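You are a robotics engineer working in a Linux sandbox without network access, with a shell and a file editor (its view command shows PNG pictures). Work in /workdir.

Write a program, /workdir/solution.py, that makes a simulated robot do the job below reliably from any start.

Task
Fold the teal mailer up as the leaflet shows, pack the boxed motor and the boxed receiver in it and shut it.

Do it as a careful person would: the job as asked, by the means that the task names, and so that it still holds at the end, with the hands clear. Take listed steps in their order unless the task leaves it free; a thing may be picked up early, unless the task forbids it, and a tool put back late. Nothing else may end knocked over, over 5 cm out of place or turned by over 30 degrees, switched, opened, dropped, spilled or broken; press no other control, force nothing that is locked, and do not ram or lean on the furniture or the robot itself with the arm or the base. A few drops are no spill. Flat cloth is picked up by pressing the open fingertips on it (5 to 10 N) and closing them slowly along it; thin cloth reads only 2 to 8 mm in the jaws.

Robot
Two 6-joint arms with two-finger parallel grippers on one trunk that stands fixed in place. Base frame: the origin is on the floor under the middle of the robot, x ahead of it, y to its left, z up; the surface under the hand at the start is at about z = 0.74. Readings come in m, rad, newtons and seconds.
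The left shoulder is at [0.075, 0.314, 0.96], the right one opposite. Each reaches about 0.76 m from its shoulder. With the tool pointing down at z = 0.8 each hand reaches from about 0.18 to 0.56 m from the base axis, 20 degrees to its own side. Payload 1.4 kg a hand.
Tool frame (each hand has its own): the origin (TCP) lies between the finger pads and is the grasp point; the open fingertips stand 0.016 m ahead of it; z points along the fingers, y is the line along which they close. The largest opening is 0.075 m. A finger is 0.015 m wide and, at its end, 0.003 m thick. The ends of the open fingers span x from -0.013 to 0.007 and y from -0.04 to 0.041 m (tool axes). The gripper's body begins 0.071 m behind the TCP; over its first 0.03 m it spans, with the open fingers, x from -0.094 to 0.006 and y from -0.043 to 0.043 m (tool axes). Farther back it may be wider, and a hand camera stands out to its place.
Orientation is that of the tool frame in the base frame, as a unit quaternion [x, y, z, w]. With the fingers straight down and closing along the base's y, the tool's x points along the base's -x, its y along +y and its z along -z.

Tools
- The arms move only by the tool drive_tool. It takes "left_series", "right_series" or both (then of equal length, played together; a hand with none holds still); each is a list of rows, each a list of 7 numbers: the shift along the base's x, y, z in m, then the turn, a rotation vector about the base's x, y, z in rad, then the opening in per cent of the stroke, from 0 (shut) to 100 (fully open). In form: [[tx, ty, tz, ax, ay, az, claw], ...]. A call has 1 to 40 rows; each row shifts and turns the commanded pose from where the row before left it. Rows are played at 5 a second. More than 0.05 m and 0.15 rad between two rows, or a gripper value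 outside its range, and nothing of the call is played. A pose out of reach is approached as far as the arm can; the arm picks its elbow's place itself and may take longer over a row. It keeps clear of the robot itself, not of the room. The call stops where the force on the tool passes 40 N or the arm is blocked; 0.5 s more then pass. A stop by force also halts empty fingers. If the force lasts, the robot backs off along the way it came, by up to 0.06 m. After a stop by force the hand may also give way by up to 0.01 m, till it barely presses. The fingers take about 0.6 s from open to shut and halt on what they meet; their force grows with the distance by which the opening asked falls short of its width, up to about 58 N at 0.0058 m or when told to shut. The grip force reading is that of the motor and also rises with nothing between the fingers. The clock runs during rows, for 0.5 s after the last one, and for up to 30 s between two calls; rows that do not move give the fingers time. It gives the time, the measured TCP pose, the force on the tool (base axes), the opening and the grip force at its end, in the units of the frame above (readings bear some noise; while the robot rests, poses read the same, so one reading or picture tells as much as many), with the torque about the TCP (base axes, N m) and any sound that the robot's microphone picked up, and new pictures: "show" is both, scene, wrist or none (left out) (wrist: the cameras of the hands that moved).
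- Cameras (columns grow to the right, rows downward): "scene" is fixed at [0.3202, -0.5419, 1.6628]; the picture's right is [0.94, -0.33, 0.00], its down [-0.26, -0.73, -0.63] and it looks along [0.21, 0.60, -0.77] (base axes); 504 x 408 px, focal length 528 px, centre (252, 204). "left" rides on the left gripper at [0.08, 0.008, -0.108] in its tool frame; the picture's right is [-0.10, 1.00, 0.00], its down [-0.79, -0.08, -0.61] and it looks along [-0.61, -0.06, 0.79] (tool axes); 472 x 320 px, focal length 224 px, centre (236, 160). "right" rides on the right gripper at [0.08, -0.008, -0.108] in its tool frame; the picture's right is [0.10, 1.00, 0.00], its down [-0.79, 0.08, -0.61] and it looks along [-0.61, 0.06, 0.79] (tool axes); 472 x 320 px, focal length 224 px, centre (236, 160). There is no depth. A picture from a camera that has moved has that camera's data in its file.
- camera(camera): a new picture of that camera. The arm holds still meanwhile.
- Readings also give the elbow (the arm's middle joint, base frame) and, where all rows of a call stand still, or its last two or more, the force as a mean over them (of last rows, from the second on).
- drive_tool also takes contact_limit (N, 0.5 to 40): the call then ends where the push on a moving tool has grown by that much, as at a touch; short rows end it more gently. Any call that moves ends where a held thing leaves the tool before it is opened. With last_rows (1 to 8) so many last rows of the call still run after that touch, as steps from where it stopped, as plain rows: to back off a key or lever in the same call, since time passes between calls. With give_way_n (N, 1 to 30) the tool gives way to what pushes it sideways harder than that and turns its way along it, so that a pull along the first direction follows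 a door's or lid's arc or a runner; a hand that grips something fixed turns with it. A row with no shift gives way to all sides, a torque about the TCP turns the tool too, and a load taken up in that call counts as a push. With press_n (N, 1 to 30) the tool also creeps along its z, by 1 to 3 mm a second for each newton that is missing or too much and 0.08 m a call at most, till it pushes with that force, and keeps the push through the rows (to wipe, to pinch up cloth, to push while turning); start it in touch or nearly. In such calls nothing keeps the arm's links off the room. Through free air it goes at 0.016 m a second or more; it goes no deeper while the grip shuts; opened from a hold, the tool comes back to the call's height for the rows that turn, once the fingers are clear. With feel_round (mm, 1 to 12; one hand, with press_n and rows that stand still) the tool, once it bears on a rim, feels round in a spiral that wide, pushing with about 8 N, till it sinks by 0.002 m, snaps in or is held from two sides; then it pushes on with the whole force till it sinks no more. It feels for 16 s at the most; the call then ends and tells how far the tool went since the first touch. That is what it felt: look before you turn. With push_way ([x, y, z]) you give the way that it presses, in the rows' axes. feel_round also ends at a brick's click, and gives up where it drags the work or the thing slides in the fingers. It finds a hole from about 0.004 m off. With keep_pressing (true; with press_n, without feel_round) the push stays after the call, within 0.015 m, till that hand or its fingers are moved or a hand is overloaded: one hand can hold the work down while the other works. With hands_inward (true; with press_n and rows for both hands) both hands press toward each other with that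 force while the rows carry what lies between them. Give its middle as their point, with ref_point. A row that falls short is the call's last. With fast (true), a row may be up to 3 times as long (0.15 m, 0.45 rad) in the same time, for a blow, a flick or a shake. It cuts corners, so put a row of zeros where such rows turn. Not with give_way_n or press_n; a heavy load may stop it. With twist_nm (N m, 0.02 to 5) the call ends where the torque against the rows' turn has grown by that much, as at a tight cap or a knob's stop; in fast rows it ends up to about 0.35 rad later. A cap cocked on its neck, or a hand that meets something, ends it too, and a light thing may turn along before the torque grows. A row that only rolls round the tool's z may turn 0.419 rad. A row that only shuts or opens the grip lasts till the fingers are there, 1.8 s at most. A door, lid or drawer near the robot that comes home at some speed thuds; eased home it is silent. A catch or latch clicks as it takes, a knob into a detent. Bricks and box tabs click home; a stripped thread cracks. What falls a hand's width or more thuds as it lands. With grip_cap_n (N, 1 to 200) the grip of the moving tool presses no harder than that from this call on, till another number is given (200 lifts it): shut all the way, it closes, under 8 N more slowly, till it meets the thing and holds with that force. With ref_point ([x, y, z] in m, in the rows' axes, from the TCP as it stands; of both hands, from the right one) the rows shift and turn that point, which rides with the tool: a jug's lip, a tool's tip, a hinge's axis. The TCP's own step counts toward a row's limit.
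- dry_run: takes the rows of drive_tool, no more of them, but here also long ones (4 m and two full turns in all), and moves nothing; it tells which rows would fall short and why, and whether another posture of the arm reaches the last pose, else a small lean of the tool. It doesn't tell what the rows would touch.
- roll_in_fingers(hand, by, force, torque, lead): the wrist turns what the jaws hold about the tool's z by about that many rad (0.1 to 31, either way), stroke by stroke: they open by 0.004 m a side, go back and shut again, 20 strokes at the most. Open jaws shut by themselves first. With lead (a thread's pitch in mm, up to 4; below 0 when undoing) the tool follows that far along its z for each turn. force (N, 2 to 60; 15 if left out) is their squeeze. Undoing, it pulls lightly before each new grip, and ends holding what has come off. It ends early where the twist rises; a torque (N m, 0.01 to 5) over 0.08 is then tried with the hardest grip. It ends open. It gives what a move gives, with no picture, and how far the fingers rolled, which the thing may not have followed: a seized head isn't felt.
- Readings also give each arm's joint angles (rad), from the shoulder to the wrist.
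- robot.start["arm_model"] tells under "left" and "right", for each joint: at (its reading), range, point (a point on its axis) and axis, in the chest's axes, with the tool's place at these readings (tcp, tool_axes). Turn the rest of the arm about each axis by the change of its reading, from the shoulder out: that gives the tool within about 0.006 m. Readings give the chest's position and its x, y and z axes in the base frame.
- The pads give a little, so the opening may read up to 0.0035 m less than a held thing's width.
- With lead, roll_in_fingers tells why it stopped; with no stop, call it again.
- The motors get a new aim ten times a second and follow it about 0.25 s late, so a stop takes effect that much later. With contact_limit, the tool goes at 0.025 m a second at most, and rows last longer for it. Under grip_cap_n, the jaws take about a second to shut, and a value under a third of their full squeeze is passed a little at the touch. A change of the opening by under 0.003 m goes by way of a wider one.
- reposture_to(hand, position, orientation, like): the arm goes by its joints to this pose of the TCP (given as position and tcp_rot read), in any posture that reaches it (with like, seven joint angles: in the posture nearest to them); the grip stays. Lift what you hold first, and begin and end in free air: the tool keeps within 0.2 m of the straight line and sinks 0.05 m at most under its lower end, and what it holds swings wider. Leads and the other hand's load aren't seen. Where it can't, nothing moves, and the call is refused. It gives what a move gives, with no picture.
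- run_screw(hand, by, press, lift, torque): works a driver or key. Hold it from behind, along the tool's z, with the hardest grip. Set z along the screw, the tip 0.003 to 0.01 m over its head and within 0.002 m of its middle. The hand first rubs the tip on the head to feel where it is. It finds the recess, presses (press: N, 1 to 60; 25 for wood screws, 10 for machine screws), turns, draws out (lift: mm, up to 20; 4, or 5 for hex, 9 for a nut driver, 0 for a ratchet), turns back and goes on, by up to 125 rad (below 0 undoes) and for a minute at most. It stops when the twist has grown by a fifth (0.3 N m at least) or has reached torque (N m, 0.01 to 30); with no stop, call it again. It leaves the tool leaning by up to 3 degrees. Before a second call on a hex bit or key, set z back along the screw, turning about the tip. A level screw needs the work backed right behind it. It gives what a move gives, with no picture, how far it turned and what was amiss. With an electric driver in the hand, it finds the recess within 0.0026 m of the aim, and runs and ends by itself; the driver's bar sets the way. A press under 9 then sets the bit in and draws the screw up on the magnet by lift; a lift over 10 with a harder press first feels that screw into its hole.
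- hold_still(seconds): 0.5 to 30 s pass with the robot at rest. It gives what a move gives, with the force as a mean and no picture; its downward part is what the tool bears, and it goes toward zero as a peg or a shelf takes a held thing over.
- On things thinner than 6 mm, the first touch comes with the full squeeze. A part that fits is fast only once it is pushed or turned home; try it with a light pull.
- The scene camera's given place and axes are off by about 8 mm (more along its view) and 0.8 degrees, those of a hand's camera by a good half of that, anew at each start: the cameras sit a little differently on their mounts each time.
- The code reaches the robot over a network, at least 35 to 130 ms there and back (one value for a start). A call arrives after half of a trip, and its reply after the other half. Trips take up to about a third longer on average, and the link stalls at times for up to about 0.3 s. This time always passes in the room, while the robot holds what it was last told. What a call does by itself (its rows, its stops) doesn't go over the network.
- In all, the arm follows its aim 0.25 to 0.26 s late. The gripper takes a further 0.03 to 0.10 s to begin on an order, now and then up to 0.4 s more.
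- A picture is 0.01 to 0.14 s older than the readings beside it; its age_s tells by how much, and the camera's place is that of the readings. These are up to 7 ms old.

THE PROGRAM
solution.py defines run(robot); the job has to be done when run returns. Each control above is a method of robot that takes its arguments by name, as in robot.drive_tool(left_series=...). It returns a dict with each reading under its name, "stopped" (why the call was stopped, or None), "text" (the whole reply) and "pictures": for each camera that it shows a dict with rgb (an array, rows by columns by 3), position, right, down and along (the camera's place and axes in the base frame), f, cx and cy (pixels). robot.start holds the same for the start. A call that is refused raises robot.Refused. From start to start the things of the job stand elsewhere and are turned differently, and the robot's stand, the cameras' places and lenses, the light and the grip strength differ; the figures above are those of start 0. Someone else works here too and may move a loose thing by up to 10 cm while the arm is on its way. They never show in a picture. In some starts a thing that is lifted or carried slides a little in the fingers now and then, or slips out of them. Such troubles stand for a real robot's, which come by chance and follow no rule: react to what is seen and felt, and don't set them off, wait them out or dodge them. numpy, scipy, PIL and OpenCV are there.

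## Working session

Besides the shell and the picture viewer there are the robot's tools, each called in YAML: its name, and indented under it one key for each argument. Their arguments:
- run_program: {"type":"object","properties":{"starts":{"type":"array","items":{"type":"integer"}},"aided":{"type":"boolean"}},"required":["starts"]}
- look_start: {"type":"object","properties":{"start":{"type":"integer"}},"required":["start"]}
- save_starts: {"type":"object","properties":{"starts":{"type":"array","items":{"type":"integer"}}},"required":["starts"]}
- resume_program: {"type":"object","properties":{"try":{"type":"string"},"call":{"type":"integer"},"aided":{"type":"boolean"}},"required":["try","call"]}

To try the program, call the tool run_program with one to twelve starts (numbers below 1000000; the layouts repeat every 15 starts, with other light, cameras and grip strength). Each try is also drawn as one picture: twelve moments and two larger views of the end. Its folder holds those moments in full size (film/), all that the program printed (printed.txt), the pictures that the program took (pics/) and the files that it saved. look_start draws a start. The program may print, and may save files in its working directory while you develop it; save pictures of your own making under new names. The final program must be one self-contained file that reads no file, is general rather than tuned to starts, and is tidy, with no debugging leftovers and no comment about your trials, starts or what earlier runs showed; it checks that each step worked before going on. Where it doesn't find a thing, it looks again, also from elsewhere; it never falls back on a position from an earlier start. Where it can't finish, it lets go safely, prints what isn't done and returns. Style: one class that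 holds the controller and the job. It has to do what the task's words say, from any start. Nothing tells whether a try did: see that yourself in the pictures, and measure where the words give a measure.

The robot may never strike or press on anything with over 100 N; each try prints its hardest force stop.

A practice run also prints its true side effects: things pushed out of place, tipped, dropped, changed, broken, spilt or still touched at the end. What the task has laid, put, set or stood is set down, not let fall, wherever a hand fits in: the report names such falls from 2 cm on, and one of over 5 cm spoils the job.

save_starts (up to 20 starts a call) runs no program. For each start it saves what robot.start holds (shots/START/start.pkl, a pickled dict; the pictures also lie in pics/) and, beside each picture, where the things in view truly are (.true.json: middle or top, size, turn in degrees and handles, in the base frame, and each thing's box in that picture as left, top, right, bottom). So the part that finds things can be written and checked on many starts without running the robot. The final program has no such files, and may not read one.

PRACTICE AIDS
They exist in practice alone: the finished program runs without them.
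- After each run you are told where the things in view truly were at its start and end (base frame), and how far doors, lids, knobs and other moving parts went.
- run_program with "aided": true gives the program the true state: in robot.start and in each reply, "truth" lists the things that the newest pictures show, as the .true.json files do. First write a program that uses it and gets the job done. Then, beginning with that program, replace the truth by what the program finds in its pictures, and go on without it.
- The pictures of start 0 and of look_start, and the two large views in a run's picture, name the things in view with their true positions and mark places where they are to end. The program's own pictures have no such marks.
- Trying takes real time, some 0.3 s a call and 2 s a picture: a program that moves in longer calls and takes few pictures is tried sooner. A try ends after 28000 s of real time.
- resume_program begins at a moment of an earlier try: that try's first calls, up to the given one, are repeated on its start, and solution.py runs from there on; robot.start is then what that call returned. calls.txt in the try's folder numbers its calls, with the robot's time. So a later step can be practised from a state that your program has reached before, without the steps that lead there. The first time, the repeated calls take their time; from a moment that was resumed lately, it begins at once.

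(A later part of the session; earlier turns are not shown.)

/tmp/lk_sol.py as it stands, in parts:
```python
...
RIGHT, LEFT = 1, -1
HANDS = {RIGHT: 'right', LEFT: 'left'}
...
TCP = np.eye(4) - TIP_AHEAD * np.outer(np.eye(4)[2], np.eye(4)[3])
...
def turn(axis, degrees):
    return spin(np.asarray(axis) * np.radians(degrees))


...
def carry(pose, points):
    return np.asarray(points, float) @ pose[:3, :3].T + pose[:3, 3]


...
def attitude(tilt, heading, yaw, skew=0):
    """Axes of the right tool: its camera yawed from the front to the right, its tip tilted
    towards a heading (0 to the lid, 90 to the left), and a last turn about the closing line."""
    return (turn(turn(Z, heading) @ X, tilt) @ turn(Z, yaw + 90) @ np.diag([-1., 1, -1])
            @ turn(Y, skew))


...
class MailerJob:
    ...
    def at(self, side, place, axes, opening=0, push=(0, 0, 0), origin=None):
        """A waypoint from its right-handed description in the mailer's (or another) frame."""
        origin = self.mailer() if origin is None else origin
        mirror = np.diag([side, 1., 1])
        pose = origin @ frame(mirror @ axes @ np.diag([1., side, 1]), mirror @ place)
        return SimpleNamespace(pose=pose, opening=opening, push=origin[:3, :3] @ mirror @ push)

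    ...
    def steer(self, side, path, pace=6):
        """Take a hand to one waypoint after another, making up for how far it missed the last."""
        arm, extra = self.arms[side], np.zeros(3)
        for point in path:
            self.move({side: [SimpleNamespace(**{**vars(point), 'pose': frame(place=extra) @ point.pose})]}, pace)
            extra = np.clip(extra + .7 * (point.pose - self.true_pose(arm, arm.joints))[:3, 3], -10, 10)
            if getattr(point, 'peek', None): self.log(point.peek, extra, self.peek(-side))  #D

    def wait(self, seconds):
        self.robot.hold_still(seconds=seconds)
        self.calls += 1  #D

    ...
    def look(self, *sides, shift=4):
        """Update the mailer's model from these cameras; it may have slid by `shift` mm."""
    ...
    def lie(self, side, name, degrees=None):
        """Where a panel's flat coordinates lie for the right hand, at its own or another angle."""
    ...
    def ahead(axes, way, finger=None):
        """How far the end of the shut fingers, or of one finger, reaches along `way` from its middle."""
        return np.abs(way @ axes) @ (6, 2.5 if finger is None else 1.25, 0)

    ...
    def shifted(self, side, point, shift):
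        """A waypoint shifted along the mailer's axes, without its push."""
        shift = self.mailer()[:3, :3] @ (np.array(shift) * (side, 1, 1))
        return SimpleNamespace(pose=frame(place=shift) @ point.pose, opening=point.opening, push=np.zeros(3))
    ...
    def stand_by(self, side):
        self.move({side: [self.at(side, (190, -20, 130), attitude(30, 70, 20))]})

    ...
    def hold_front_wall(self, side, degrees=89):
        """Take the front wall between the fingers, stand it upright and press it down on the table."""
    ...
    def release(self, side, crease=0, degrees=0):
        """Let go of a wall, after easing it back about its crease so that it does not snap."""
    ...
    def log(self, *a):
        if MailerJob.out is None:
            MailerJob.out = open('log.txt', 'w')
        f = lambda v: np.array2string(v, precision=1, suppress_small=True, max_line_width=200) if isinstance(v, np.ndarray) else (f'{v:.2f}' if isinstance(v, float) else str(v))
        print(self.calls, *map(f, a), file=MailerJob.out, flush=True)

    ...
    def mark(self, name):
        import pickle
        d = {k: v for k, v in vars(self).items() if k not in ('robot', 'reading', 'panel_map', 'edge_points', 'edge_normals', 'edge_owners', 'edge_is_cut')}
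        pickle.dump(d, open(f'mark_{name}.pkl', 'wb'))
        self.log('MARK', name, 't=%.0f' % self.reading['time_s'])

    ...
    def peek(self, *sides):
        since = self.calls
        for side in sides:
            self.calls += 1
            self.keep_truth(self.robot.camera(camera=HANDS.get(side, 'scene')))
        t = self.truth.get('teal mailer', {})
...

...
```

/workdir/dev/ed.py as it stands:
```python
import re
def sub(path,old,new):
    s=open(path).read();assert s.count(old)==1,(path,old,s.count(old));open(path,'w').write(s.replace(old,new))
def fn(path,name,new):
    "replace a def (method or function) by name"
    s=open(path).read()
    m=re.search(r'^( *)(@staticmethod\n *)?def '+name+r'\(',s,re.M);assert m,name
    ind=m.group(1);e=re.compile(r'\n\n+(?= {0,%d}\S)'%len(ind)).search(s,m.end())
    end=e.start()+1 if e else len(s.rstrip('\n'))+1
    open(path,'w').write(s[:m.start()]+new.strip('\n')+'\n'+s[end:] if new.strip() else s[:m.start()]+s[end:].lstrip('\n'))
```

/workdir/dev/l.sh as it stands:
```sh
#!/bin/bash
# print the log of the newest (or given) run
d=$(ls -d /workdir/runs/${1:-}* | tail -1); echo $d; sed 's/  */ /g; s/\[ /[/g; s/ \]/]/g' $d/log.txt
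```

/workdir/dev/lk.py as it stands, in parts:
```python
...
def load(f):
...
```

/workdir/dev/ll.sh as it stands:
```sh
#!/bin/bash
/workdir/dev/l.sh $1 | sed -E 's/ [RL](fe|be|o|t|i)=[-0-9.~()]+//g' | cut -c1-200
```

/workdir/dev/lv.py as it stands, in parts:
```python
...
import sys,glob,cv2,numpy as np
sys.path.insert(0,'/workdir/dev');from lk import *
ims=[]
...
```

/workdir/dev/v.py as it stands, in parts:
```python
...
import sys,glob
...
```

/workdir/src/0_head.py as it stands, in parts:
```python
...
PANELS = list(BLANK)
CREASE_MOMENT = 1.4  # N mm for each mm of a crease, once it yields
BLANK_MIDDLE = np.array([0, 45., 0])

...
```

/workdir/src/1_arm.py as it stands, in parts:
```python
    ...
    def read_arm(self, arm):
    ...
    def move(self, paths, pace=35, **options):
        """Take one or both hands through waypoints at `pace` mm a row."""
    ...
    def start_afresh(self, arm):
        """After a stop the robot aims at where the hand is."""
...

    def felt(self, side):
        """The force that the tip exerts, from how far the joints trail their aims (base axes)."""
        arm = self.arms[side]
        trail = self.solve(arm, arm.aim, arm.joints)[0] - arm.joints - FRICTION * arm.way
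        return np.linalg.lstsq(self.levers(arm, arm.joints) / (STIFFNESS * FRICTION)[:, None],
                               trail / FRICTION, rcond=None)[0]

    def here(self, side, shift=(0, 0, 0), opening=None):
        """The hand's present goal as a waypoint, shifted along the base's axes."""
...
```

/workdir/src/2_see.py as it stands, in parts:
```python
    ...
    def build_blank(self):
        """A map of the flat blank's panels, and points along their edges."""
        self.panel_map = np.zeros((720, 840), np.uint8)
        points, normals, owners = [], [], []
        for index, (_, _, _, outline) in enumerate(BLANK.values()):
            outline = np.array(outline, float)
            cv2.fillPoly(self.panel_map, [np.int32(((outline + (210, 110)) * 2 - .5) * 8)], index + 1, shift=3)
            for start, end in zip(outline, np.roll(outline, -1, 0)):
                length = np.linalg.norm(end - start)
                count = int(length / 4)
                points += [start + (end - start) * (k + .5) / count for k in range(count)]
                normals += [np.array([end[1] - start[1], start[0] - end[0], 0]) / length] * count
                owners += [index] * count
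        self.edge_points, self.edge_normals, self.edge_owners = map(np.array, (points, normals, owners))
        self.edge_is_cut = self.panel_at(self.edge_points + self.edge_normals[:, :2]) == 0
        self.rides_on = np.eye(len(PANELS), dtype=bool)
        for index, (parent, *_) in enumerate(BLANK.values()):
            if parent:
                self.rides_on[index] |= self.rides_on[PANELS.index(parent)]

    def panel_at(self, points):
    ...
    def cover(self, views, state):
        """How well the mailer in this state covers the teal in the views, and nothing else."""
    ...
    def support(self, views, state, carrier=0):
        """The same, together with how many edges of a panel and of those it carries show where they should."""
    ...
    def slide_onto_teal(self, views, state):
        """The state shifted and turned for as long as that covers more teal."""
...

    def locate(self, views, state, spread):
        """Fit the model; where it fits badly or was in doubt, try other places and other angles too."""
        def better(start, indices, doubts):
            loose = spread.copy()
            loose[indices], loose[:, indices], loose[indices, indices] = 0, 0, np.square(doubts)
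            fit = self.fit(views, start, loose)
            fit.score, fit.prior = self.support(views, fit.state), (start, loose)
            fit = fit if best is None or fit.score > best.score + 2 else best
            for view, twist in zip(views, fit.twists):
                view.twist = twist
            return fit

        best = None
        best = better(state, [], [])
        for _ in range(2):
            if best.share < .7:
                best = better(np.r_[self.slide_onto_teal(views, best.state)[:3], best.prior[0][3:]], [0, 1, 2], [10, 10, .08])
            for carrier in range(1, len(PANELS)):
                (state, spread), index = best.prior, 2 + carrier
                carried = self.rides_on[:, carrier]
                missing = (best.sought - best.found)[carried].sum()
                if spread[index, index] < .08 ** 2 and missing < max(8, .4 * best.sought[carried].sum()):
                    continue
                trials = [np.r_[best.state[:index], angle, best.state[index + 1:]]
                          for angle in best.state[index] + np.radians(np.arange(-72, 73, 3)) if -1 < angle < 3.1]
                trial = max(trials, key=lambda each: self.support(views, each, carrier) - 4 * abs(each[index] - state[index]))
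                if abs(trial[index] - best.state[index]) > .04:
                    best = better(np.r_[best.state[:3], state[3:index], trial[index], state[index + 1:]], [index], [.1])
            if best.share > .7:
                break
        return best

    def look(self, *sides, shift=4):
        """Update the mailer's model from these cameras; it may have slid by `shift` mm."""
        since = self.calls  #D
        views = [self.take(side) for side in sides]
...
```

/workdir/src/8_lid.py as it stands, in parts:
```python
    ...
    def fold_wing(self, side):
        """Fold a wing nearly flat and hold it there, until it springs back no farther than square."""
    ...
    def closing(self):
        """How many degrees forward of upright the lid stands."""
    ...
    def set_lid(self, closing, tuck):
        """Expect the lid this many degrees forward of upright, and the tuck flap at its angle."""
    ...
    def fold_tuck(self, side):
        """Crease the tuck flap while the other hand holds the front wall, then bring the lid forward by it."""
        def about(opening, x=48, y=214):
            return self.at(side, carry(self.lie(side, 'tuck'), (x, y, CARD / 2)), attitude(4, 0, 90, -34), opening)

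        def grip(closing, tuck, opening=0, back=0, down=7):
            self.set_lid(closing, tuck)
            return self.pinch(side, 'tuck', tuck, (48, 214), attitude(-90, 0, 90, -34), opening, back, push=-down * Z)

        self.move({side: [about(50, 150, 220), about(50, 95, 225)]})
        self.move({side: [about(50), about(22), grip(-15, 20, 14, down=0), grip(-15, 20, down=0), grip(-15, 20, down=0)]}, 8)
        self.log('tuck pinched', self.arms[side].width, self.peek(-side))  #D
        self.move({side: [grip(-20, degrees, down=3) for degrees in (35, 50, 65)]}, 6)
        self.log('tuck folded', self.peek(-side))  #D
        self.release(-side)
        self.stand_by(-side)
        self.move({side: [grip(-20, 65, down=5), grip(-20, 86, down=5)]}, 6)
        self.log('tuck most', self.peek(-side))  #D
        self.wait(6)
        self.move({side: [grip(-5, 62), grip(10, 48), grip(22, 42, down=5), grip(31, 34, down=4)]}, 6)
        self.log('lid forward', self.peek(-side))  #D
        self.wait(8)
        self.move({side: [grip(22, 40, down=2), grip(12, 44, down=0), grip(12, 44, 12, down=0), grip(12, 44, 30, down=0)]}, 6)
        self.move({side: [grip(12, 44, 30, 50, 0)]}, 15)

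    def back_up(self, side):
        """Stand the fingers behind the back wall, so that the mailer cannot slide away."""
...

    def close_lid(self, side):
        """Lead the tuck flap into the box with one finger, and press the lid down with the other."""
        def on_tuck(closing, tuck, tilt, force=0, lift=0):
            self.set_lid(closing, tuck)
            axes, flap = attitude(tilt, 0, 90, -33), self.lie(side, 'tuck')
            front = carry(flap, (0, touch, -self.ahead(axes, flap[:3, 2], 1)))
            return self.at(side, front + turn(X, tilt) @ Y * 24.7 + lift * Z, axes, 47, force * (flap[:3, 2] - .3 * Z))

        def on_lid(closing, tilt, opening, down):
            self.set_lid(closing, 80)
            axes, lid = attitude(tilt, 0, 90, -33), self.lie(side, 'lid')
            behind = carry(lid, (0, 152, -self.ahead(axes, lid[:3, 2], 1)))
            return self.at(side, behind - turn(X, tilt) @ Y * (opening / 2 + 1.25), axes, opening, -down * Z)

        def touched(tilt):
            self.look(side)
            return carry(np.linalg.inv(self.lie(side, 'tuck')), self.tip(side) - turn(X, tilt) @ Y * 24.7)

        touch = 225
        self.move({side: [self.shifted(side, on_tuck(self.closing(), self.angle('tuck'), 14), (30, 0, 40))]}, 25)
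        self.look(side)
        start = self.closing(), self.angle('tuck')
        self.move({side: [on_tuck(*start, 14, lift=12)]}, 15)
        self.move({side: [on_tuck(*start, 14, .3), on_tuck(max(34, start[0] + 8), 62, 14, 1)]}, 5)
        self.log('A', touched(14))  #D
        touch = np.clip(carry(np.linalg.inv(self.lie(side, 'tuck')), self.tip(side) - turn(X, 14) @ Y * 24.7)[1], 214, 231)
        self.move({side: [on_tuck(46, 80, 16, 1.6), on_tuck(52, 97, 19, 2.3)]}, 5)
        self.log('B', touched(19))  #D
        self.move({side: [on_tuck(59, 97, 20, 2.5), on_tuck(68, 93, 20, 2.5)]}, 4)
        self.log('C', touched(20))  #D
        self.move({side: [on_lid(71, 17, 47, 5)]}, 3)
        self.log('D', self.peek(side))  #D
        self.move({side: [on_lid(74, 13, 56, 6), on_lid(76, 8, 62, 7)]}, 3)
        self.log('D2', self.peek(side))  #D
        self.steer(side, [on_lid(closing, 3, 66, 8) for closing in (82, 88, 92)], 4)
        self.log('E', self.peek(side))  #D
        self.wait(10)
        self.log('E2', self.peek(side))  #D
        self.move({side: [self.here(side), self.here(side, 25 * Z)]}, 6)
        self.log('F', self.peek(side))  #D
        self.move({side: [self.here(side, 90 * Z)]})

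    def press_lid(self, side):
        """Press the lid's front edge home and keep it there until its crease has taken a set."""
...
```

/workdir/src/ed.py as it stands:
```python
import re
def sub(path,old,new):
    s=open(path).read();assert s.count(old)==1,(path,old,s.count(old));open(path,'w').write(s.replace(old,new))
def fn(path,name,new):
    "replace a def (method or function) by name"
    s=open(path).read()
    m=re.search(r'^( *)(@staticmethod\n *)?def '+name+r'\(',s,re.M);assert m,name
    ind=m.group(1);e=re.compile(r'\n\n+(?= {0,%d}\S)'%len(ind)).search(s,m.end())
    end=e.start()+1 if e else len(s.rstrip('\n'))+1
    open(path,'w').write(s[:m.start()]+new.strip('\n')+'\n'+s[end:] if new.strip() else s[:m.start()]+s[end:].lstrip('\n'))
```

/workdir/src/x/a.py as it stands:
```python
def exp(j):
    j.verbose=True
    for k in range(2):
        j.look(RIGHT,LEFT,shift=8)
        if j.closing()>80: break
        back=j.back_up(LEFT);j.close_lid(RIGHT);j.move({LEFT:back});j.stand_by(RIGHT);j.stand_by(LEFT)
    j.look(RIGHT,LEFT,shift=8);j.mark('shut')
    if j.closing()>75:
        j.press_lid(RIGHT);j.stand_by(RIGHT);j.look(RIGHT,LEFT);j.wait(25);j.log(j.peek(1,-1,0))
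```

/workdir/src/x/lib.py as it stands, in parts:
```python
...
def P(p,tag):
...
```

View /workdir/pics/a.png

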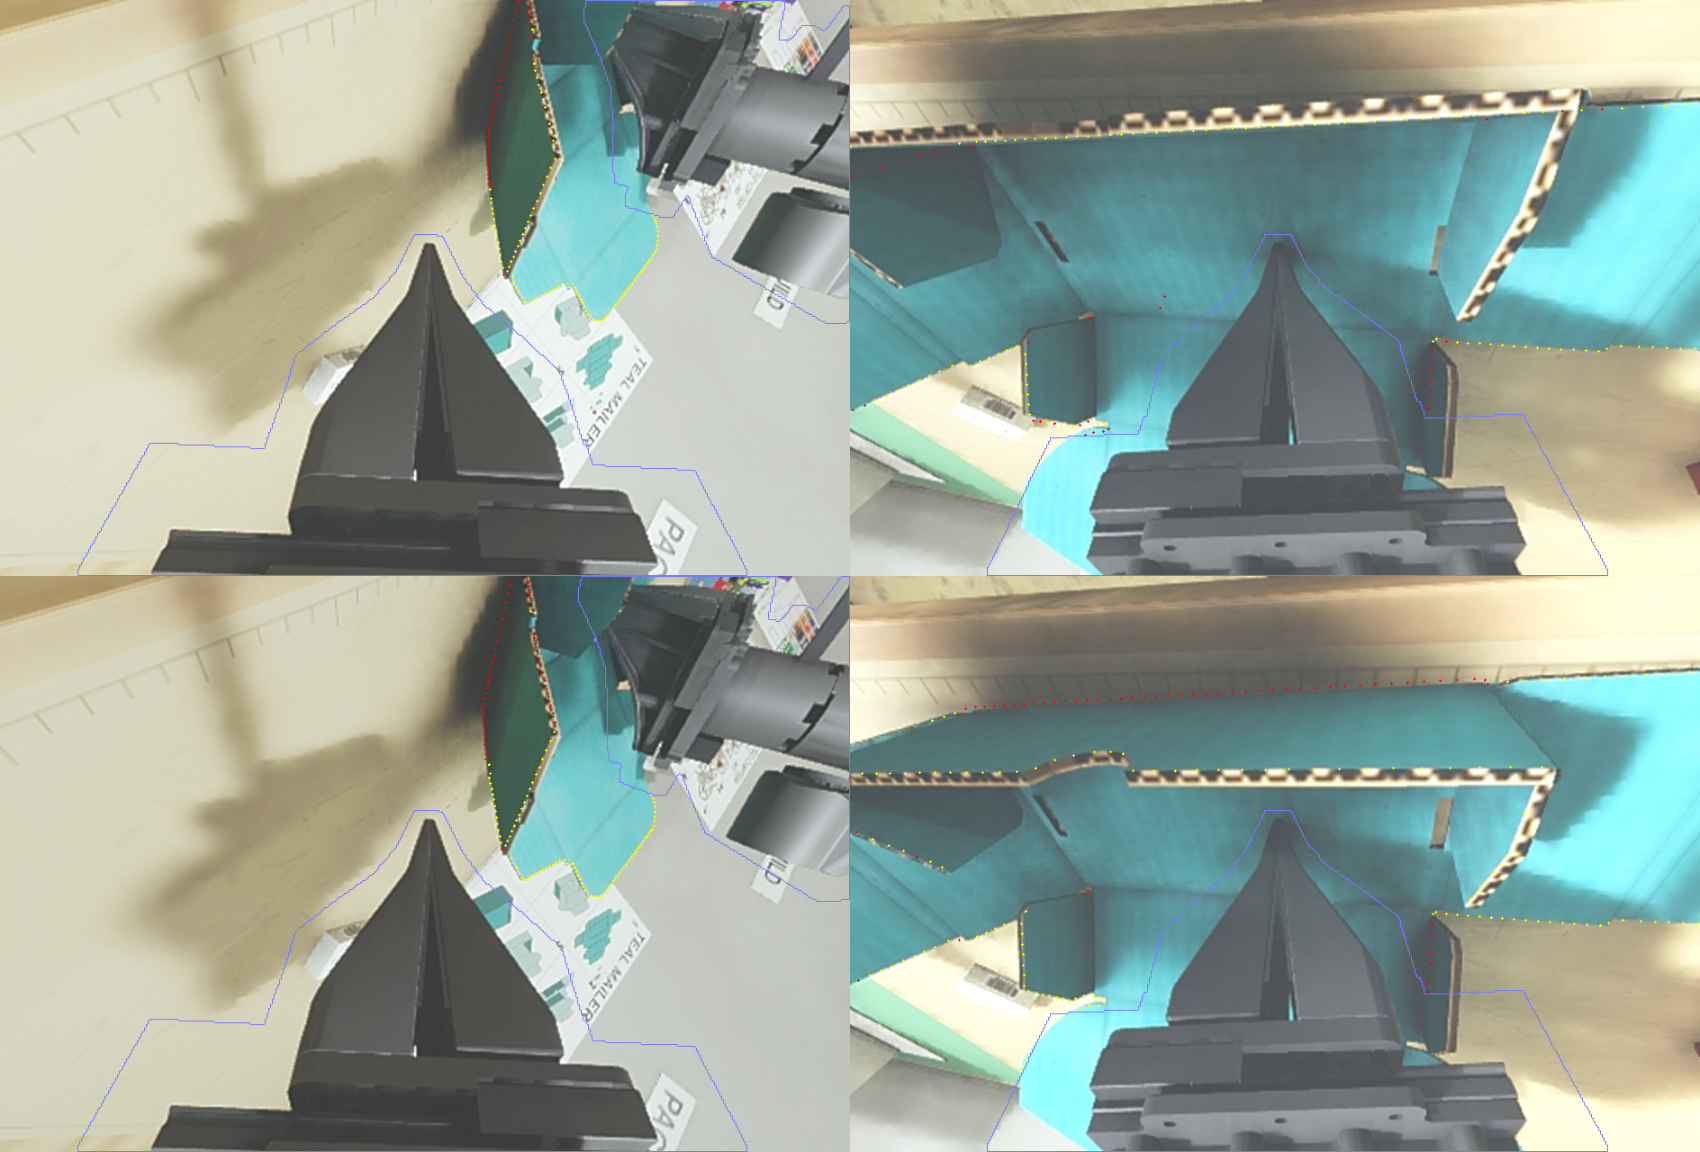

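```bash
cd /workdir/src; python3 - <<'E'
from ed import *
fn('2_see.py','locate','''
    def locate(self, views, state, spread):
        """Fit the model; try other angles for creases in doubt, and other places if it fits badly."""
        def better(start, loosened=(), doubts=()):
            loose = (best.prior[1] if best else spread).copy()
            for index, doubt in zip(loosened, doubts):
                loose[index], loose[:, index], loose[index, index] = 0, 0, doubt ** 2
            fit = self.fit(views, start, loose)
            fit.score, fit.prior = self.support(views, fit.state), (start, loose)
            fit = best if best and best.score > fit.score - 2 else fit
            for view, twist in zip(views, fit.twists):
                view.twist = twist
            return fit

        best = None
        best = better(state)
        for thorough in (False, True):
            if best.share < .62:
                place = self.slide_onto_teal(views, best.state)[:3]
                best = better(np.r_[place, best.prior[0][3:]], (0, 1, 2), (10, 10, .08))
            for carrier in range(1, len(PANELS)):
                index, missing = 2 + carrier, (best.sought - best.found)[self.rides_on[:, carrier]].sum()
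                if spread[index, index] > .08 ** 2 or thorough and missing > .2 * best.sought.sum():
                    trials = np.tile(best.state, (49, 1))
                    trials[:, index] = np.clip(state[index] + np.radians(np.arange(-72, 73, 3)), -1, 3)
                    angle = max(trials, key=lambda trial: self.support(views, trial, carrier)
                                - 5 * abs(trial[index] - state[index]))[index]
                    if abs(angle - best.state[index]) > .04:
                        start = np.r_[best.state[:3], best.prior[0][3:]]
                        start[index] = angle
                        best = better(start, [index], [.1])
            if best.share > .55:
                break
        return best
''')
sub('2_see.py','''        self.edge_is_cut = self.panel_at(self.edge_points + self.edge_normals[:, :2]) == 0
''','''        self.edge_is_cut = self.panel_at(self.edge_points + self.edge_normals[:, :2]) == 0
        self.edge_points -= CREASE_INSET * self.edge_normals[:, :2] * ~self.edge_is_cut[:, None]
''')
sub('0_head.py',"CREASE_MOMENT = 1.4  # N mm for each mm of a crease, once it yields\n","CREASE_INSET = 1.2  # by so much a folded crease is rounded off\n")
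E
grep -n CREASE_MOMENT *.py x/a.py; cd ..; cat > /tmp/ins.py <<'E'
import sys;sys.path.insert(0,'/workdir/dev');from lk import *
fs=sorted(glob.glob('/workdir/runs/08[3678]*/look_*.pkl'))
L=[load(f) for f in fs]
for ins in (0,.8,1.4,2,2.6):
    MJ.build_blank.__globals__['CREASE_INSET']=ins;j.build_blank();r=[]
    for views,state,spread,true in L:
        for v in views: v.twist=np.zeros(6)
        s=state.copy()
        for p,a in true.items(): s[2+P.index(p)]=np.radians(a)
        f=j.fit(views,s,spread)
        if f.share>.4: r.append((f.found.sum(),f.sought.sum(),j.support(views,f.state)-j.cover(views,f.state)))
    r=np.array(r);print(ins,r.sum(0),r[:,0].sum()/r[:,1].sum())
E
python3 /tmp/ins.py
```

```text
0 [6372.         7615.         3826.16629819] 0.8367695338148391
0.8 [6390.         7593.         3830.50615391] 0.841564598972738
1.4 [6383.         7586.         3840.67055459] 0.8414184023200633
2 [6339.         7549.         3810.31823598] 0.8397138693866737
2.6 [6271.         7482.         3760.43986829] 0.8381448810478481
```

```bash
cd /workdir; time dev/lk.py '08[2-9]*/look_*' | cut -c1-150; cd src; ./mk.py a.py 088 tuck
```

```text
082 122 1 0.77/156 [-1.  2.] 1.2s front 79>79~2(65)16/35
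082 130 1 0.90/144 [-1. -0.] 0.8s Rfe 92>93~2(88)0/0
082 142 1 0.87/129 [-0. -0.] 1.0s Lfe 88>105~2(99)5/10
082 167 2 0.72/241 [-1.  2.] 1.8s Lfe 103>102~2(98)4/10
082 184 2 0.61/260 [ 2. -0.] 3.4s
082 192 1 0.88/182 [5. 6.] 0.1s Lbe 90>90~4(86)3/3
082 224 2 0.57/355 [ 85. -51.] 3.6s Rt 87>87~4(82)9/13 Ri 92>92~4(97)0/0
083 131 1 0.90/190 [-1.  0.] 0.9s Rfe 96>96~3(91)0/0
083 154 1 0.84/198 [-1. -0.] 0.8s Lfe 97>97~3(92)0/0
083 173 2 0.60/329 [-1.  1.] 3.3s front 90>90~1(80)15/77
083 190 2 0.67/326 [ 3. -0.] 1.3s
083 205 1 0.89/256 [ 7. -2.] 1.0s Lbe 86>86~4(81)4/4 Lo 41>41~1(25)0/0
083 243 2 0.21/222 [161. -85.] 13.7s front 79>50~6(79)0/0 back 91>35~2(80)0/0 lid -18>-58~5(-16)0/0 Ro 89>66~4(89)0/14 Lbe 81>81~2(86)3/27 Lo 29>29~1(
084 206 1 0.90/260 [ 3. -4.] 0.1s Lfe 92>92~1(84)0/0
084 228 1 0.78/131 [-2. -1.] 0.7s front 79>79~1(74)0/14
084 249 1 0.87/200 [ 1. -4.] 3.8s Ro 89>97~2(89)0/1
084 276 2 0.84/256 [1. 0.] 2.8s Lfe 84>85~2(89)3/8 Lbe 80>80~1(89)2/4 Lo 89>85~2(89)38/46
084 285 2 0.86/249 [0. 1.] 1.7s Ro 85>85~1(89)38/43
085 206 1 0.90/260 [ 2. -4.] 0.1s Lfe 92>92~1(84)0/0
085 240 2 0.18/312 [136.  -6.] 14.1s front 79>37~4(80)0/22 back 79>79~1(50)0/3 Ro 89>16~2(90)3/11 Rt 82>83~3(78)0/0 Lo 25>76~1(32)1/22
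086 206 1 0.90/260 [ 2. -4.] 0.1s Lfe 92>92~1(84)0/0
086 224 1 0.83/81 [ 1. -2.] 0.7s Rbe 85>85~1(89)0/0
086 269 1 0.77/133 [4. 3.] 0.7s Lbe 79>79~1(85)0/0 Lo 89>89~8(52)0/0 Lt 82>82~4(50)0/6 Li 97>97~4(65)0/0
087 263 1 0.96/121 [3. 2.] 0.6s Lfe 84>84~1(89)1/2 Lbe 79>79~1(89)0/0
087 355 2 0.00/0 [251.  39.] 10.2s
088 351 2 0.68/330 [-5. -1.] 2.9s
088 373 2 0.22/143 [ -57. -157.] 15.2s front 79>121~6(79)0/0 back 78>58~2(78)0/0 tuck 80>71~3(87)14/56 Lw 95>57~3(95)12/25
resume runs/088_start11 351
real	2m4.932s
user	2m4.982s
sys	0m0.133s
```

resume_program:
  try: "runs/088_start11"
  call: 351
  aided: true

```text
start 11: the program crashed; ended at 756 s after 9 calls; force stops 0; side effects: mb box lid is still touched; mb box flap is still touched; picture: runs/090_start11/film.png
truly, at the start (base frame, m): teal mailer middle [0.485, -0.05, 0.741], turned -88.0 degrees; boxed motor middle [0.521, 0.229, 0.75], turned -107.0 degrees; teal mailer inside top [0.489, -0.05, 0.743], turned -88.0 degrees; boxed receiver middle [0.601, -0.247, 0.748], turned -136.0 degrees; stubby aerial middle [0.418, 0.51, 0.761], turned -90.0 degrees; pink drone battery middle [0.42, 0.42, 0.753], turned -93.0 degrees; red thumb nut middle [0.416, -0.503, 0.747], turned -90.0 degrees; red thumb nut middle [0.416, -0.555, 0.747], turned -90.0 degrees; purple thumb nut middle [0.418, 0.563, 0.748], turned -90.0 degrees; guard post middle [0.49, -0.515, 0.784], turned -90.0 degrees; guard post middle [0.49, -0.56, 0.784], turned -90.0 degrees; brass spacer block middle [0.416, -0.635, 0.746], turned -87.0 degrees; guard post middle [0.49, -0.605, 0.784], turned -90.0 degrees; yellow push-on propeller middle [0.548, 0.408, 0.748], turned -39.0 degrees; red push-on propeller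 middle [0.548, 0.533, 0.748], turned -70.0 degrees; top plate middle [0.418, 0.725, 0.746], turned -88.0 degrees
truly, at the end (base frame, m): teal mailer middle [0.346, -0.019, 0.741], turned -89.0 degrees; boxed motor middle [0.521, 0.229, 0.75], turned -107.0 degrees; teal mailer inside top [0.35, -0.019, 0.743], turned -89.0 degrees; boxed receiver middle [0.601, -0.247, 0.748], turned -136.0 degrees; teal mailer back wall middle [0.397, -0.018, 0.77], turned to 78.5 degrees (shut 90.0, open 0.0); teal mailer tuck flap middle [0.303, -0.019, 0.845], turned to 9.6 degrees (shut 90.0, open 0.0); teal mailer lid middle [0.364, -0.019, 0.817], turned to 73.8 degrees (shut 90.0, open 0.0); teal mailer right wall top middle [0.347, -0.099, 0.799], turned to 83.3 degrees (shut 90.0, open 0.0); teal mailer right lid wing middle [0.356, -0.086, 0.799], turned to 102.4 degrees (shut 90.0, open 0.0); teal mailer left back ear middle [0.377, 0.062, 0.772], turned to 89.2 degrees (shut 90.0, open 0.0); teal mailer left lid wing middle [0.354, 0.052, 0.799], turned to 92.7 degrees (shut 90.0, open 0.0); teal mailer right front ear middle [0.316, -0.099, 0.771], turned to 89.2 degrees (shut 90.0, open 0.0); teal mailer front wall middle [0.297, -0.019, 0.769], turned to 79.1 degrees (shut 90.0, open 0.0); teal mailer left wall top middle [0.345, 0.061, 0.799], turned to 84.7 degrees (shut 90.0, open 0.0); teal mailer right back ear middle [0.378, -0.099, 0.772], turned to 89.2 degrees (shut 90.0, open 0.0); teal mailer right inner wall middle [0.347, -0.095, 0.772], turned to 95.9 degrees (shut 90.0, open 0.0)
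truly, parts that move: teal mailer left lid wing turns from 90 (shut) to 0 (open) degrees: 92.8 at the start, 92.7 to 92.8 on the way, 92.7 at the end; teal mailer left wall top turns from 90 (shut) to 0 (open) degrees: 84.7 at the start, 84.7 to 84.7 on the way, 84.7 at the end; teal mailer right wall top turns from 90 (shut) to 0 (open) degrees: 83.3 at the start, 83.3 to 83.3 on the way, 83.3 at the end; teal mailer left outer wall turns from 90 (shut) to 0 (open) degrees: 89.4 at the start, 89.4 to 89.4 on the way, 89.4 at the end; teal mailer left front ear turns from 90 (shut) to 0 (open) degrees: 89.2 at the start, 89.2 to 89.2 on the way, 89.2 at the end; teal mailer right outer wall turns from 90 (shut) to 0 (open) degrees: 89.4 at the start, 89.4 to 89.4 on the way, 89.4 at the end; teal mailer right front ear turns from 90 (shut) to 0 (open) degrees: 89.2 at the start, 89.2 to 89.2 on the way, 89.2 at the end; teal mailer left inner wall turns from 90 (shut) to 0 (open) degrees: 94.5 at the start, 94.5 to 94.6 on the way, 94.6 at the end
Traceback (most recent call last):
  File "solution.py", line 1542, in run
    exp(job)
    ~~~^^^^^
  File "solution.py", line 1532, in exp
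    back=j.back_up(LEFT);j.close_lid(RIGHT);j.move({LEFT:back});j.stand_by(RIGHT);j.stand_by(LEFT)
                         ~~~~~~~~~~~^^^^^^^
  File "solution.py", line 1312, in close_lid
    self.log('A', touched(14))  #D
                  ~~~~~~~^^^^
  File "solution.py", line 1303, in touched
    self.look(side)
    ~~~~~~~~~^^^^^^
  File "solution.py", line 690, in look
    assert fit.share > .4  #D
           ^^^^^^^^^^^^^^
AssertionError
```

```bash
cd /workdir; dev/ll.sh
```

```text
/workdir/runs/090_start11
353 LOOK [1, -1] 0.78/317 [376.5 -5.9] -90.7 d [-28.2 -3.8] front=79 back=78 lid=19 tuck=49 Rw=103(102) Lw=95(93)
354 l [-2.2 50.4 47.5] e [-2.2 -27. 6.7] F [7.2 -1.8 2.7] w0
355 l [-3.5 33.9 45.3] e [-3.5 -25.6 4.5] F [8.6 -1.9 3.5] w0
356 r [67.8 -2.8 166.] e [37.8 -42.9 -47.] F [-2.6 1.4 13.7] w47
357 LOOK [1] 0.75/102 [350.6 -9.] -87.5 d [-25.9 -3.] front=79 back=78(78) lid=20(19) tuck=44(44) Rw=103(102) Lw=95(93)
358 r [33.7 1.2 146.2] e [33.7 -39.1 -40.4] F [-2.3 0.9 11.3] w47
359 r [32.4 -47.3 97.4] e [32.4 -41.1 -37.7] F [-1.4 0.8 10.3] w47
360 LOOK [1] 0.32/66 [338.9 -2.8] -84.5 d [-11.8 6.2] front=88~6(79) back=88~3(78) lid=46~3(74) tuck=63(10) Rw=103(102) Lw=95(93)
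```

```bash
cd /workdir/src; python3 - <<'E'
from ed import *
sub('1_arm.py','''    def felt(''','''    def resume_aim(self, side):
        """Tell the robot outright to aim at where a free hand is."""
        arm = self.arms[side]
        tcp = arm.read @ TCP
        self.reading = self.robot.reposture_to(
            hand=arm.name, position=(tcp[:3, 3] / 1e3).tolist(), orientation=Rotation.from_matrix(tcp[:3, :3]).as_quat().tolist(),
            like=self.reading[arm.name + '_joint angles'])
        self.calls += 1  #D
        self.start_afresh(arm)
        self.read_arm(arm)

    def felt(''')
sub('8_lid.py',"[about(50), about(22), grip(-15, 20, 14, down=0), grip(-15, 20, down=0), grip(-15, 20, down=0)]}, 8)","[about(opening) for opening in (50, 25, 25, 14, 14, 0, 0, 0)]}, 8)")
sub('8_lid.py',"for degrees in (35, 50, 65)]}, 6)","for degrees in (27, 40, 52, 65)]}, 6)")
sub('x/a.py',"    j.verbose=True\n","    j.verbose=True\n    for s in HANDS: j.resume_aim(s)\n    j.move({s:[j.here(s,30*Z)] for s in HANDS})\n    j.stand_by(1);j.stand_by(-1)\n")
E
./mk.py a.py 088 tuck
```

```text
resume runs/088_start11 351
```

resume_program:
  try: "runs/088_start11"
  call: 351
  aided: true

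```text
start 11: the program crashed; ended at 769 s after 16 calls; force stops 0; side effects: mb box flap is still touched; mb box back is still touched; picture: runs/091_start11/film.png
truly, at the start (base frame, m): teal mailer middle [0.485, -0.05, 0.741], turned -88.0 degrees; boxed motor middle [0.521, 0.229, 0.75], turned -107.0 degrees; teal mailer inside top [0.489, -0.05, 0.743], turned -88.0 degrees; boxed receiver middle [0.601, -0.247, 0.748], turned -136.0 degrees; stubby aerial middle [0.418, 0.51, 0.761], turned -90.0 degrees; pink drone battery middle [0.42, 0.42, 0.753], turned -93.0 degrees; red thumb nut middle [0.416, -0.503, 0.747], turned -90.0 degrees; red thumb nut middle [0.416, -0.555, 0.747], turned -90.0 degrees; purple thumb nut middle [0.418, 0.563, 0.748], turned -90.0 degrees; guard post middle [0.49, -0.515, 0.784], turned -90.0 degrees; guard post middle [0.49, -0.56, 0.784], turned -90.0 degrees; brass spacer block middle [0.416, -0.635, 0.746], turned -87.0 degrees; guard post middle [0.49, -0.605, 0.784], turned -90.0 degrees; yellow push-on propeller middle [0.548, 0.408, 0.748], turned -39.0 degrees; red push-on propeller middle [0.548, 0.533, 0.748], turned -70.0 degrees; top plate middle [0.418, 0.725, 0.746], turned -88.0 degrees
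truly, at the end (base frame, m): teal mailer middle [0.375, -0.018, 0.741], turned -91.0 degrees; boxed motor middle [0.521, 0.229, 0.75], turned -107.0 degrees; teal mailer inside top [0.379, -0.018, 0.743], turned -91.0 degrees; boxed receiver middle [0.601, -0.247, 0.748], turned -136.0 degrees; teal mailer back wall middle [0.426, -0.018, 0.77], turned to 78.8 degrees (shut 90.0, open 0.0); teal mailer tuck flap middle [0.328, -0.017, 0.812], turned to 46.6 degrees (shut 90.0, open 0.0); teal mailer lid middle [0.39, -0.018, 0.811], turned to 83.2 degrees (shut 90.0, open 0.0); teal mailer left back ear middle [0.407, 0.062, 0.772], turned to 89.2 degrees (shut 90.0, open 0.0); teal mailer left lid wing middle [0.385, 0.053, 0.791], turned to 92.8 degrees (shut 90.0, open 0.0); teal mailer front wall middle [0.326, -0.017, 0.769], turned to 79.1 degrees (shut 90.0, open 0.0); teal mailer right lid wing middle [0.384, -0.086, 0.792], turned to 102.5 degrees (shut 90.0, open 0.0); teal mailer right wall top middle [0.375, -0.098, 0.799], turned to 83.3 degrees (shut 90.0, open 0.0); teal mailer left wall top middle [0.376, 0.062, 0.799], turned to 84.6 degrees (shut 90.0, open 0.0); teal mailer left outer wall middle [0.376, 0.066, 0.77], turned to 89.4 degrees (shut 90.0, open 0.0); teal mailer right inner wall middle [0.375, -0.094, 0.772], turned to 96.0 degrees (shut 90.0, open 0.0); teal mailer right back ear middle [0.406, -0.098, 0.772], turned to 89.2 degrees (shut 90.0, open 0.0)
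truly, parts that move: teal mailer left lid wing turns from 90 (shut) to 0 (open) degrees: 92.8 at the start, 92.8 to 92.8 on the way, 92.8 at the end; teal mailer left wall top turns from 90 (shut) to 0 (open) degrees: 84.7 at the start, 84.6 to 84.7 on the way, 84.6 at the end; teal mailer right wall top turns from 90 (shut) to 0 (open) degrees: 83.3 at the start, 83.3 to 83.3 on the way, 83.3 at the end; teal mailer left outer wall turns from 90 (shut) to 0 (open) degrees: 89.4 at the start, 89.4 to 89.4 on the way, 89.4 at the end; teal mailer left front ear turns from 90 (shut) to 0 (open) degrees: 89.2 at the start, 89.2 to 89.2 on the way, 89.2 at the end; teal mailer right outer wall turns from 90 (shut) to 0 (open) degrees: 89.4 at the start, 89.4 to 89.4 on the way, 89.4 at the end; teal mailer right front ear turns from 90 (shut) to 0 (open) degrees: 89.2 at the start, 89.2 to 89.2 on the way, 89.2 at the end; teal mailer left inner wall turns from 90 (shut) to 0 (open) degrees: 94.5 at the start, 94.5 to 94.6 on the way, 94.6 at the end
Traceback (most recent call last):
  File "solution.py", line 1556, in run
    exp(job)
    ~~~^^^^^
  File "solution.py", line 1546, in exp
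    back=j.back_up(LEFT);j.close_lid(RIGHT);j.move({LEFT:back});j.stand_by(RIGHT);j.stand_by(LEFT)
                         ~~~~~~~~~~~^^^^^^^
  File "solution.py", line 1326, in close_lid
    self.log('B', touched(19))  #D
                  ~~~~~~~^^^^
  File "solution.py", line 1314, in touched
    self.look(side)
    ~~~~~~~~~^^^^^^
  File "solution.py", line 701, in look
    assert fit.share > .4  #D
           ^^^^^^^^^^^^^^
AssertionError
```

```bash
cd /workdir; dev/ll.sh
```

```text
/workdir/runs/091_start11
354 r [226. -60.5 116.5] e [-0.2 -0.2 -0.4] F [0.2 0. 0.5] w0
354 l [188.5 -40.7 164.3] e [-0.3 -0.7 -0.1] F [0. 0.2 0.2] w0
355 r [191. -21.8 128.9] e [1. -1.8 -1.1] F [-0.2 0.2 -0.2] w0
356 l [190.1 -21.2 128.8] e [0.1 -1.2 -1.2] F [0.3 -0.1 0.8] w0
358 LOOK [1, -1] 0.70/267 [375.6 -3.2] -89.8 d [-29.2 -1.1] front=79 back=78 lid=20 tuck=49 Rw=102(102) Lw=95(93)
359 l [1.2 77.3 39.8] e [1.2 -0.8 -0.7] F [-0.6 0.3 0.1] w0
360 l [0.9 60.4 39.4] e [0.9 0.3 -1.2] F [-0.6 0.1 -0.2] w0
361 r [31.5 39.9 209.7] e [1.5 -1. -3.3] F [0.2 -0.3 1.] w47
362 LOOK [1] 0.90/59 [375.2 -3.8] -89.4 d [-0.4 -0.5] front=79 back=78(78) lid=22(20) tuck=43(44) Rw=102(102) Lw=95(93)
363 r [0.4 39.6 185.6] e [0.4 -0.1 -0.9] F [0. -0.1 0.3] w47
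364 r [-1.4 -0.2 138.7] e [-1.4 5.4 3.7] F [0.2 -0.9 -1.1] w47
365 LOOK [1] 0.50/88 [348.9 -11.1] -88.5 d [-26.3 -7.3] front=79 back=77(78) lid=38(50) tuck=65(45) Rw=102(102) Lw=95(93)
365 A [-1.3 219.3 -6.5]
366 r [0.7 -11.5 90.3] e [0.7 -3.2 -2.5] F [0.5 2.1 -1.3] w47
367 LOOK [1] 0.23/95 [369.2 41.9] -102.2 d [-5.9 45.7] front=79(79) back=78(79) lid=26(83) tuck=97~8(47) Rw=102(102) Lw=95(93)
```

```bash
cd /workdir; dev/v.py 091 1.3 2 v362 v365 v367 film/11
```

```text
(no output)
```

View /workdir/pics/a.png

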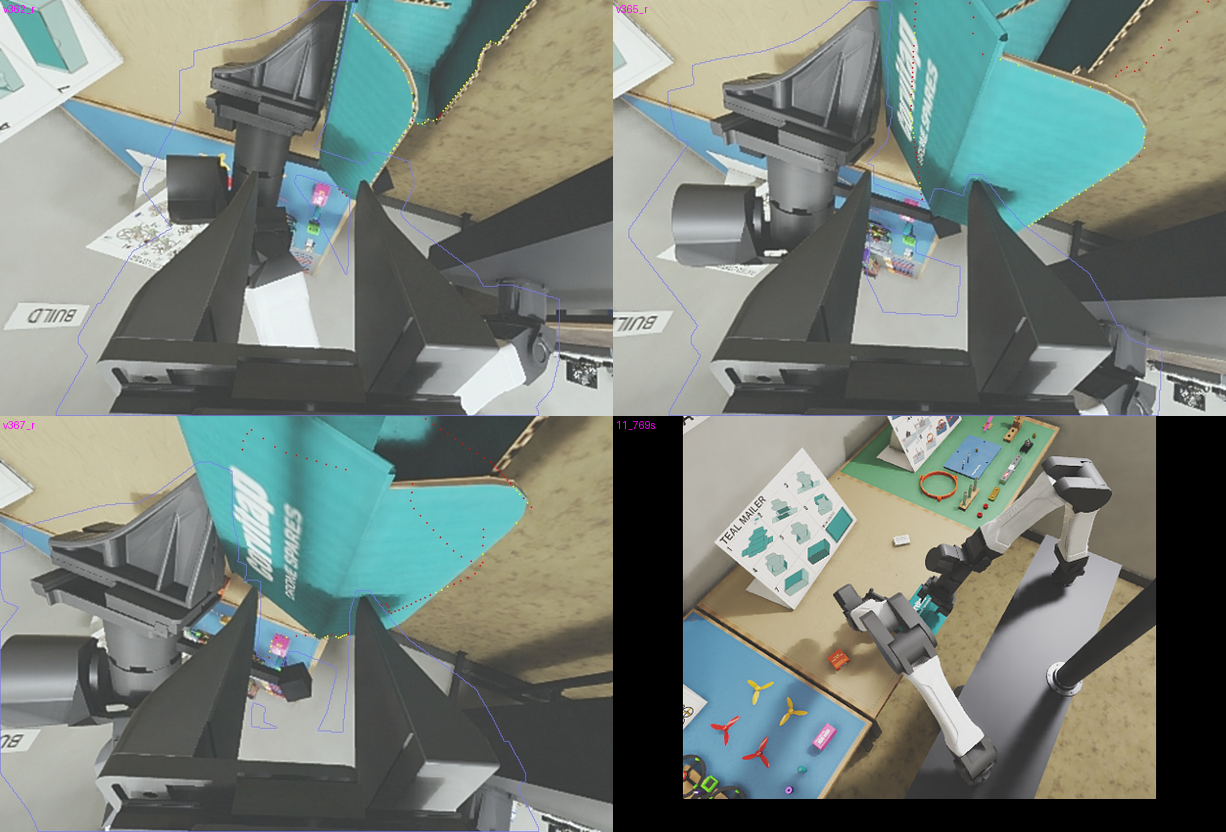

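```bash
cd /workdir/src; python3 - <<'E'
from ed import *
fn('8_lid.py','close_lid','''
    def close_lid(self, side):
        """Lead the tuck flap into the box with one finger, and press the lid down with the other."""
        def on_tuck(closing, tuck, tilt, force=0, lift=0):
            self.set_lid(closing, tuck)
            axes, flap = attitude(tilt, 0, 90, -33), self.lie(side, 'tuck')
            front = carry(flap, (0, 227, -self.ahead(axes, flap[:3, 2], 1)))
            return self.at(side, front + turn(X, tilt) @ Y * 24.7 + lift * Z, axes, 47, force * (flap[:3, 2] - .3 * Z))

        def on_lid(closing, tilt, opening, down):
            self.set_lid(closing, 80)
            axes, lid = attitude(tilt, 0, 90, -33), self.lie(side, 'lid')
            behind = carry(lid, (0, 152, -self.ahead(axes, lid[:3, 2], 1)))
            return self.at(side, behind - turn(X, tilt) @ Y * (opening / 2 + 1.25), axes, opening, -down * Z)

        start = self.closing(), self.angle('tuck')
        self.move({side: [self.shifted(side, on_tuck(*start, 14), (40, 0, 40)), on_tuck(*start, 14, lift=12)]}, 25)
        self.move({side: [on_tuck(*start, 14, .3), on_tuck(max(30, start[0] + 8), 66, 14, 1.2)]}, 5)
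        self.log('A', self.peek(side))  #D
        self.move({side: [on_tuck(42, 82, 16, 1.8), on_tuck(50, 97, 19, 2.4)]}, 5)
        self.log('B', self.peek(side))  #D
        self.move({side: [on_tuck(58, 97, 20, 2.5), on_tuck(67, 93, 20, 2.5)]}, 4)
        self.log('C', self.peek(side))  #D
        self.move({side: [on_lid(71, 17, 47, 5)]}, 3)
        self.log('D', self.peek(side))  #D
        self.move({side: [on_lid(74, 13, 56, 6), on_lid(76, 8, 62, 7)]}, 3)
        self.log('D2', self.peek(side))  #D
        self.steer(side, [on_lid(closing, 3, 66, 8) for closing in (82, 88, 92)], 4)
        self.log('E', self.peek(side))  #D
        self.wait(10)
        self.log('E2', self.peek(side))  #D
        self.move({side: [self.here(side), self.here(side, 25 * Z)]}, 6)
        self.log('F', self.peek(side))  #D
        self.move({side: [self.here(side, 90 * Z)]})
''')
sub('8_lid.py',"[grip(-5, 62), grip(10, 48), grip(22, 42, down=5), grip(31, 34, down=4)]","[grip(-5, 66), grip(10, 53), grip(24, 43, down=5)]")
sub('8_lid.py',"[grip(22, 40, down=2), grip(12, 44, down=0), grip(12, 44, 12, down=0), grip(12, 44, 30, down=0)]","[grip(14, 48, down=2), grip(8, 50, down=0), grip(8, 50, 12, down=0), grip(8, 50, 30, down=0)]")
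sub('8_lid.py',"grip(12, 44, 30, 50, 0)","grip(8, 50, 30, 50, 0)")
sub('8_lid.py',"gap=-4)","gap=-3)")
E
cat > x/a.py <<'E'
def exp(j):
    j.verbose=False
    j.look(RIGHT,LEFT)
    j.hold_front_wall(LEFT,j.angle('front'));j.look(RIGHT);j.fold_wing(RIGHT);j.stand_by(RIGHT);j.release(LEFT);j.stand_by(LEFT);j.look(RIGHT,LEFT)
    j.hold_front_wall(RIGHT,j.angle('front'));j.look(LEFT);j.fold_wing(LEFT);j.mark('wings')
    j.fold_tuck(LEFT);j.stand_by(LEFT);j.look(RIGHT,LEFT,shift=8);j.mark('tuck');j.verbose=True
    for k in range(2):
        back=j.back_up(LEFT);j.look(RIGHT,shift=3);j.close_lid(RIGHT);j.move({LEFT:back});j.stand_by(RIGHT);j.stand_by(LEFT)
        j.look(RIGHT,LEFT,shift=8);j.verbose=False
        if j.closing()>75: break
    j.mark('shut')
    if j.closing()>75:
        j.press_lid(RIGHT);j.stand_by(RIGHT);j.look(RIGHT,LEFT);j.wait(25);j.log(j.peek(1,-1,0))
E
./mk.py a.py 087 sides; ../dev/sim.py | tail
```

```text
resume runs/087_start11 280
292 ['run:1549', 'exp:1533', 'release:1220'] l:front4@2/6s33
308 ['exp:1535', 'fold_tuck:1280', 'release:1220'] r:front4@1/6s33
309 ['exp:1535', 'fold_tuck:1280', 'release:1222'] AIMGAP 18@2/7
313 ['run:1549', 'exp:1535', 'fold_tuck:1285'] lJ3 0.01
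315 ['run:1549', 'exp:1535', 'fold_tuck:1288'] lJ3 0.06
316 ['run:1549', 'exp:1535', 'fold_tuck:1289'] lJ3 0.06
317 ['run:1549', 'exp:1535', 'stand_by:1080'] lJ3 0.10
330 ['run:1549', 'exp:1537', 'close_lid:1329'] AIMGAP 18@2/8
ok t=139
```

resume_program:
  try: "runs/087_start11"
  call: 280
  aided: true

```text
start 11: the program ran to its end; ended at 851 s after 110 calls; force stops 0; side effects: none; picture: runs/092_start11/film.png
truly, at the start (base frame, m): teal mailer middle [0.485, -0.05, 0.741], turned -88.0 degrees; boxed motor middle [0.521, 0.229, 0.75], turned -107.0 degrees; teal mailer inside top [0.489, -0.05, 0.743], turned -88.0 degrees; boxed receiver middle [0.601, -0.247, 0.748], turned -136.0 degrees; stubby aerial middle [0.418, 0.51, 0.761], turned -90.0 degrees; pink drone battery middle [0.42, 0.42, 0.753], turned -93.0 degrees; red thumb nut middle [0.416, -0.503, 0.747], turned -90.0 degrees; red thumb nut middle [0.416, -0.555, 0.747], turned -90.0 degrees; purple thumb nut middle [0.418, 0.563, 0.748], turned -90.0 degrees; guard post middle [0.49, -0.515, 0.784], turned -90.0 degrees; guard post middle [0.49, -0.56, 0.784], turned -90.0 degrees; brass spacer block middle [0.416, -0.635, 0.746], turned -87.0 degrees; guard post middle [0.49, -0.605, 0.784], turned -90.0 degrees; yellow push-on propeller middle [0.548, 0.408, 0.748], turned -39.0 degrees; red push-on propeller middle [0.548, 0.533, 0.748], turned -70.0 degrees; top plate middle [0.418, 0.725, 0.746], turned -88.0 degrees
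truly, at the end (base frame, m): boxed motor middle [0.521, 0.229, 0.75], turned -107.0 degrees; boxed receiver middle [0.601, -0.247, 0.748], turned -136.0 degrees; teal mailer right wall top middle [0.406, -0.103, 0.799], turned to 84.6 degrees (shut 90.0, open 0.0); teal mailer left wall top middle [0.403, 0.058, 0.799], turned to 84.5 degrees (shut 90.0, open 0.0); teal mailer right outer wall middle [0.406, -0.106, 0.77], turned to 89.4 degrees (shut 90.0, open 0.0); teal mailer right front ear middle [0.375, -0.104, 0.772], turned to 89.2 degrees (shut 90.0, open 0.0); teal mailer left outer wall middle [0.403, 0.061, 0.77], turned to 89.4 degrees (shut 90.0, open 0.0); teal mailer left front ear middle [0.372, 0.057, 0.772], turned to 89.2 degrees (shut 90.0, open 0.0); teal mailer right inner wall middle [0.406, -0.099, 0.771], turned to 94.6 degrees (shut 90.0, open 0.0); teal mailer left inner wall middle [0.403, 0.054, 0.771], turned to 94.7 degrees (shut 90.0, open 0.0); teal mailer left back ear middle [0.434, 0.058, 0.772], turned to 89.2 degrees (shut 90.0, open 0.0); teal mailer right back ear middle [0.437, -0.102, 0.772], turned to 89.2 degrees (shut 90.0, open 0.0); teal mailer lid middle [0.418, -0.023, 0.795], turned to 104.8 degrees (shut 90.0, open 0.0); teal mailer tuck flap middle [0.369, -0.023, 0.768], turned to 72.6 degrees (shut 90.0, open 0.0); teal mailer front wall middle [0.355, -0.024, 0.769], turned to 79.0 degrees (shut 90.0, open 0.0); teal mailer back wall middle [0.455, -0.022, 0.77], turned to 78.3 degrees (shut 90.0, open 0.0)
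truly, parts that move: teal mailer left wall top turns from 90 (shut) to 0 (open) degrees: 85.1 at the start, 84.5 to 85.1 on the way, 84.5 at the end; teal mailer right wall top turns from 90 (shut) to 0 (open) degrees: 85.2 at the start, 84.6 to 85.2 on the way, 84.6 at the end; teal mailer right lid wing turns from 90 (shut) to 0 (open) degrees: 0 at the start, 0 to 156.1 on the way, 93.3 at the end; teal mailer left front ear turns from 90 (shut) to 0 (open) degrees: 89.2 at the start, 89.2 to 89.2 on the way, 89.2 at the end; teal mailer left lid wing turns from 90 (shut) to 0 (open) degrees: 0 at the start, 0 to 154 on the way, 89.8 at the end; teal mailer left outer wall turns from 90 (shut) to 0 (open) degrees: 89.4 at the start, 89.3 to 89.4 on the way, 89.4 at the end; teal mailer right outer wall turns from 90 (shut) to 0 (open) degrees: 89.4 at the start, 89.3 to 89.4 on the way, 89.4 at the end; teal mailer right front ear turns from 90 (shut) to 0 (open) degrees: 89.2 at the start, 89.2 to 89.2 on the way, 89.2 at the end
```

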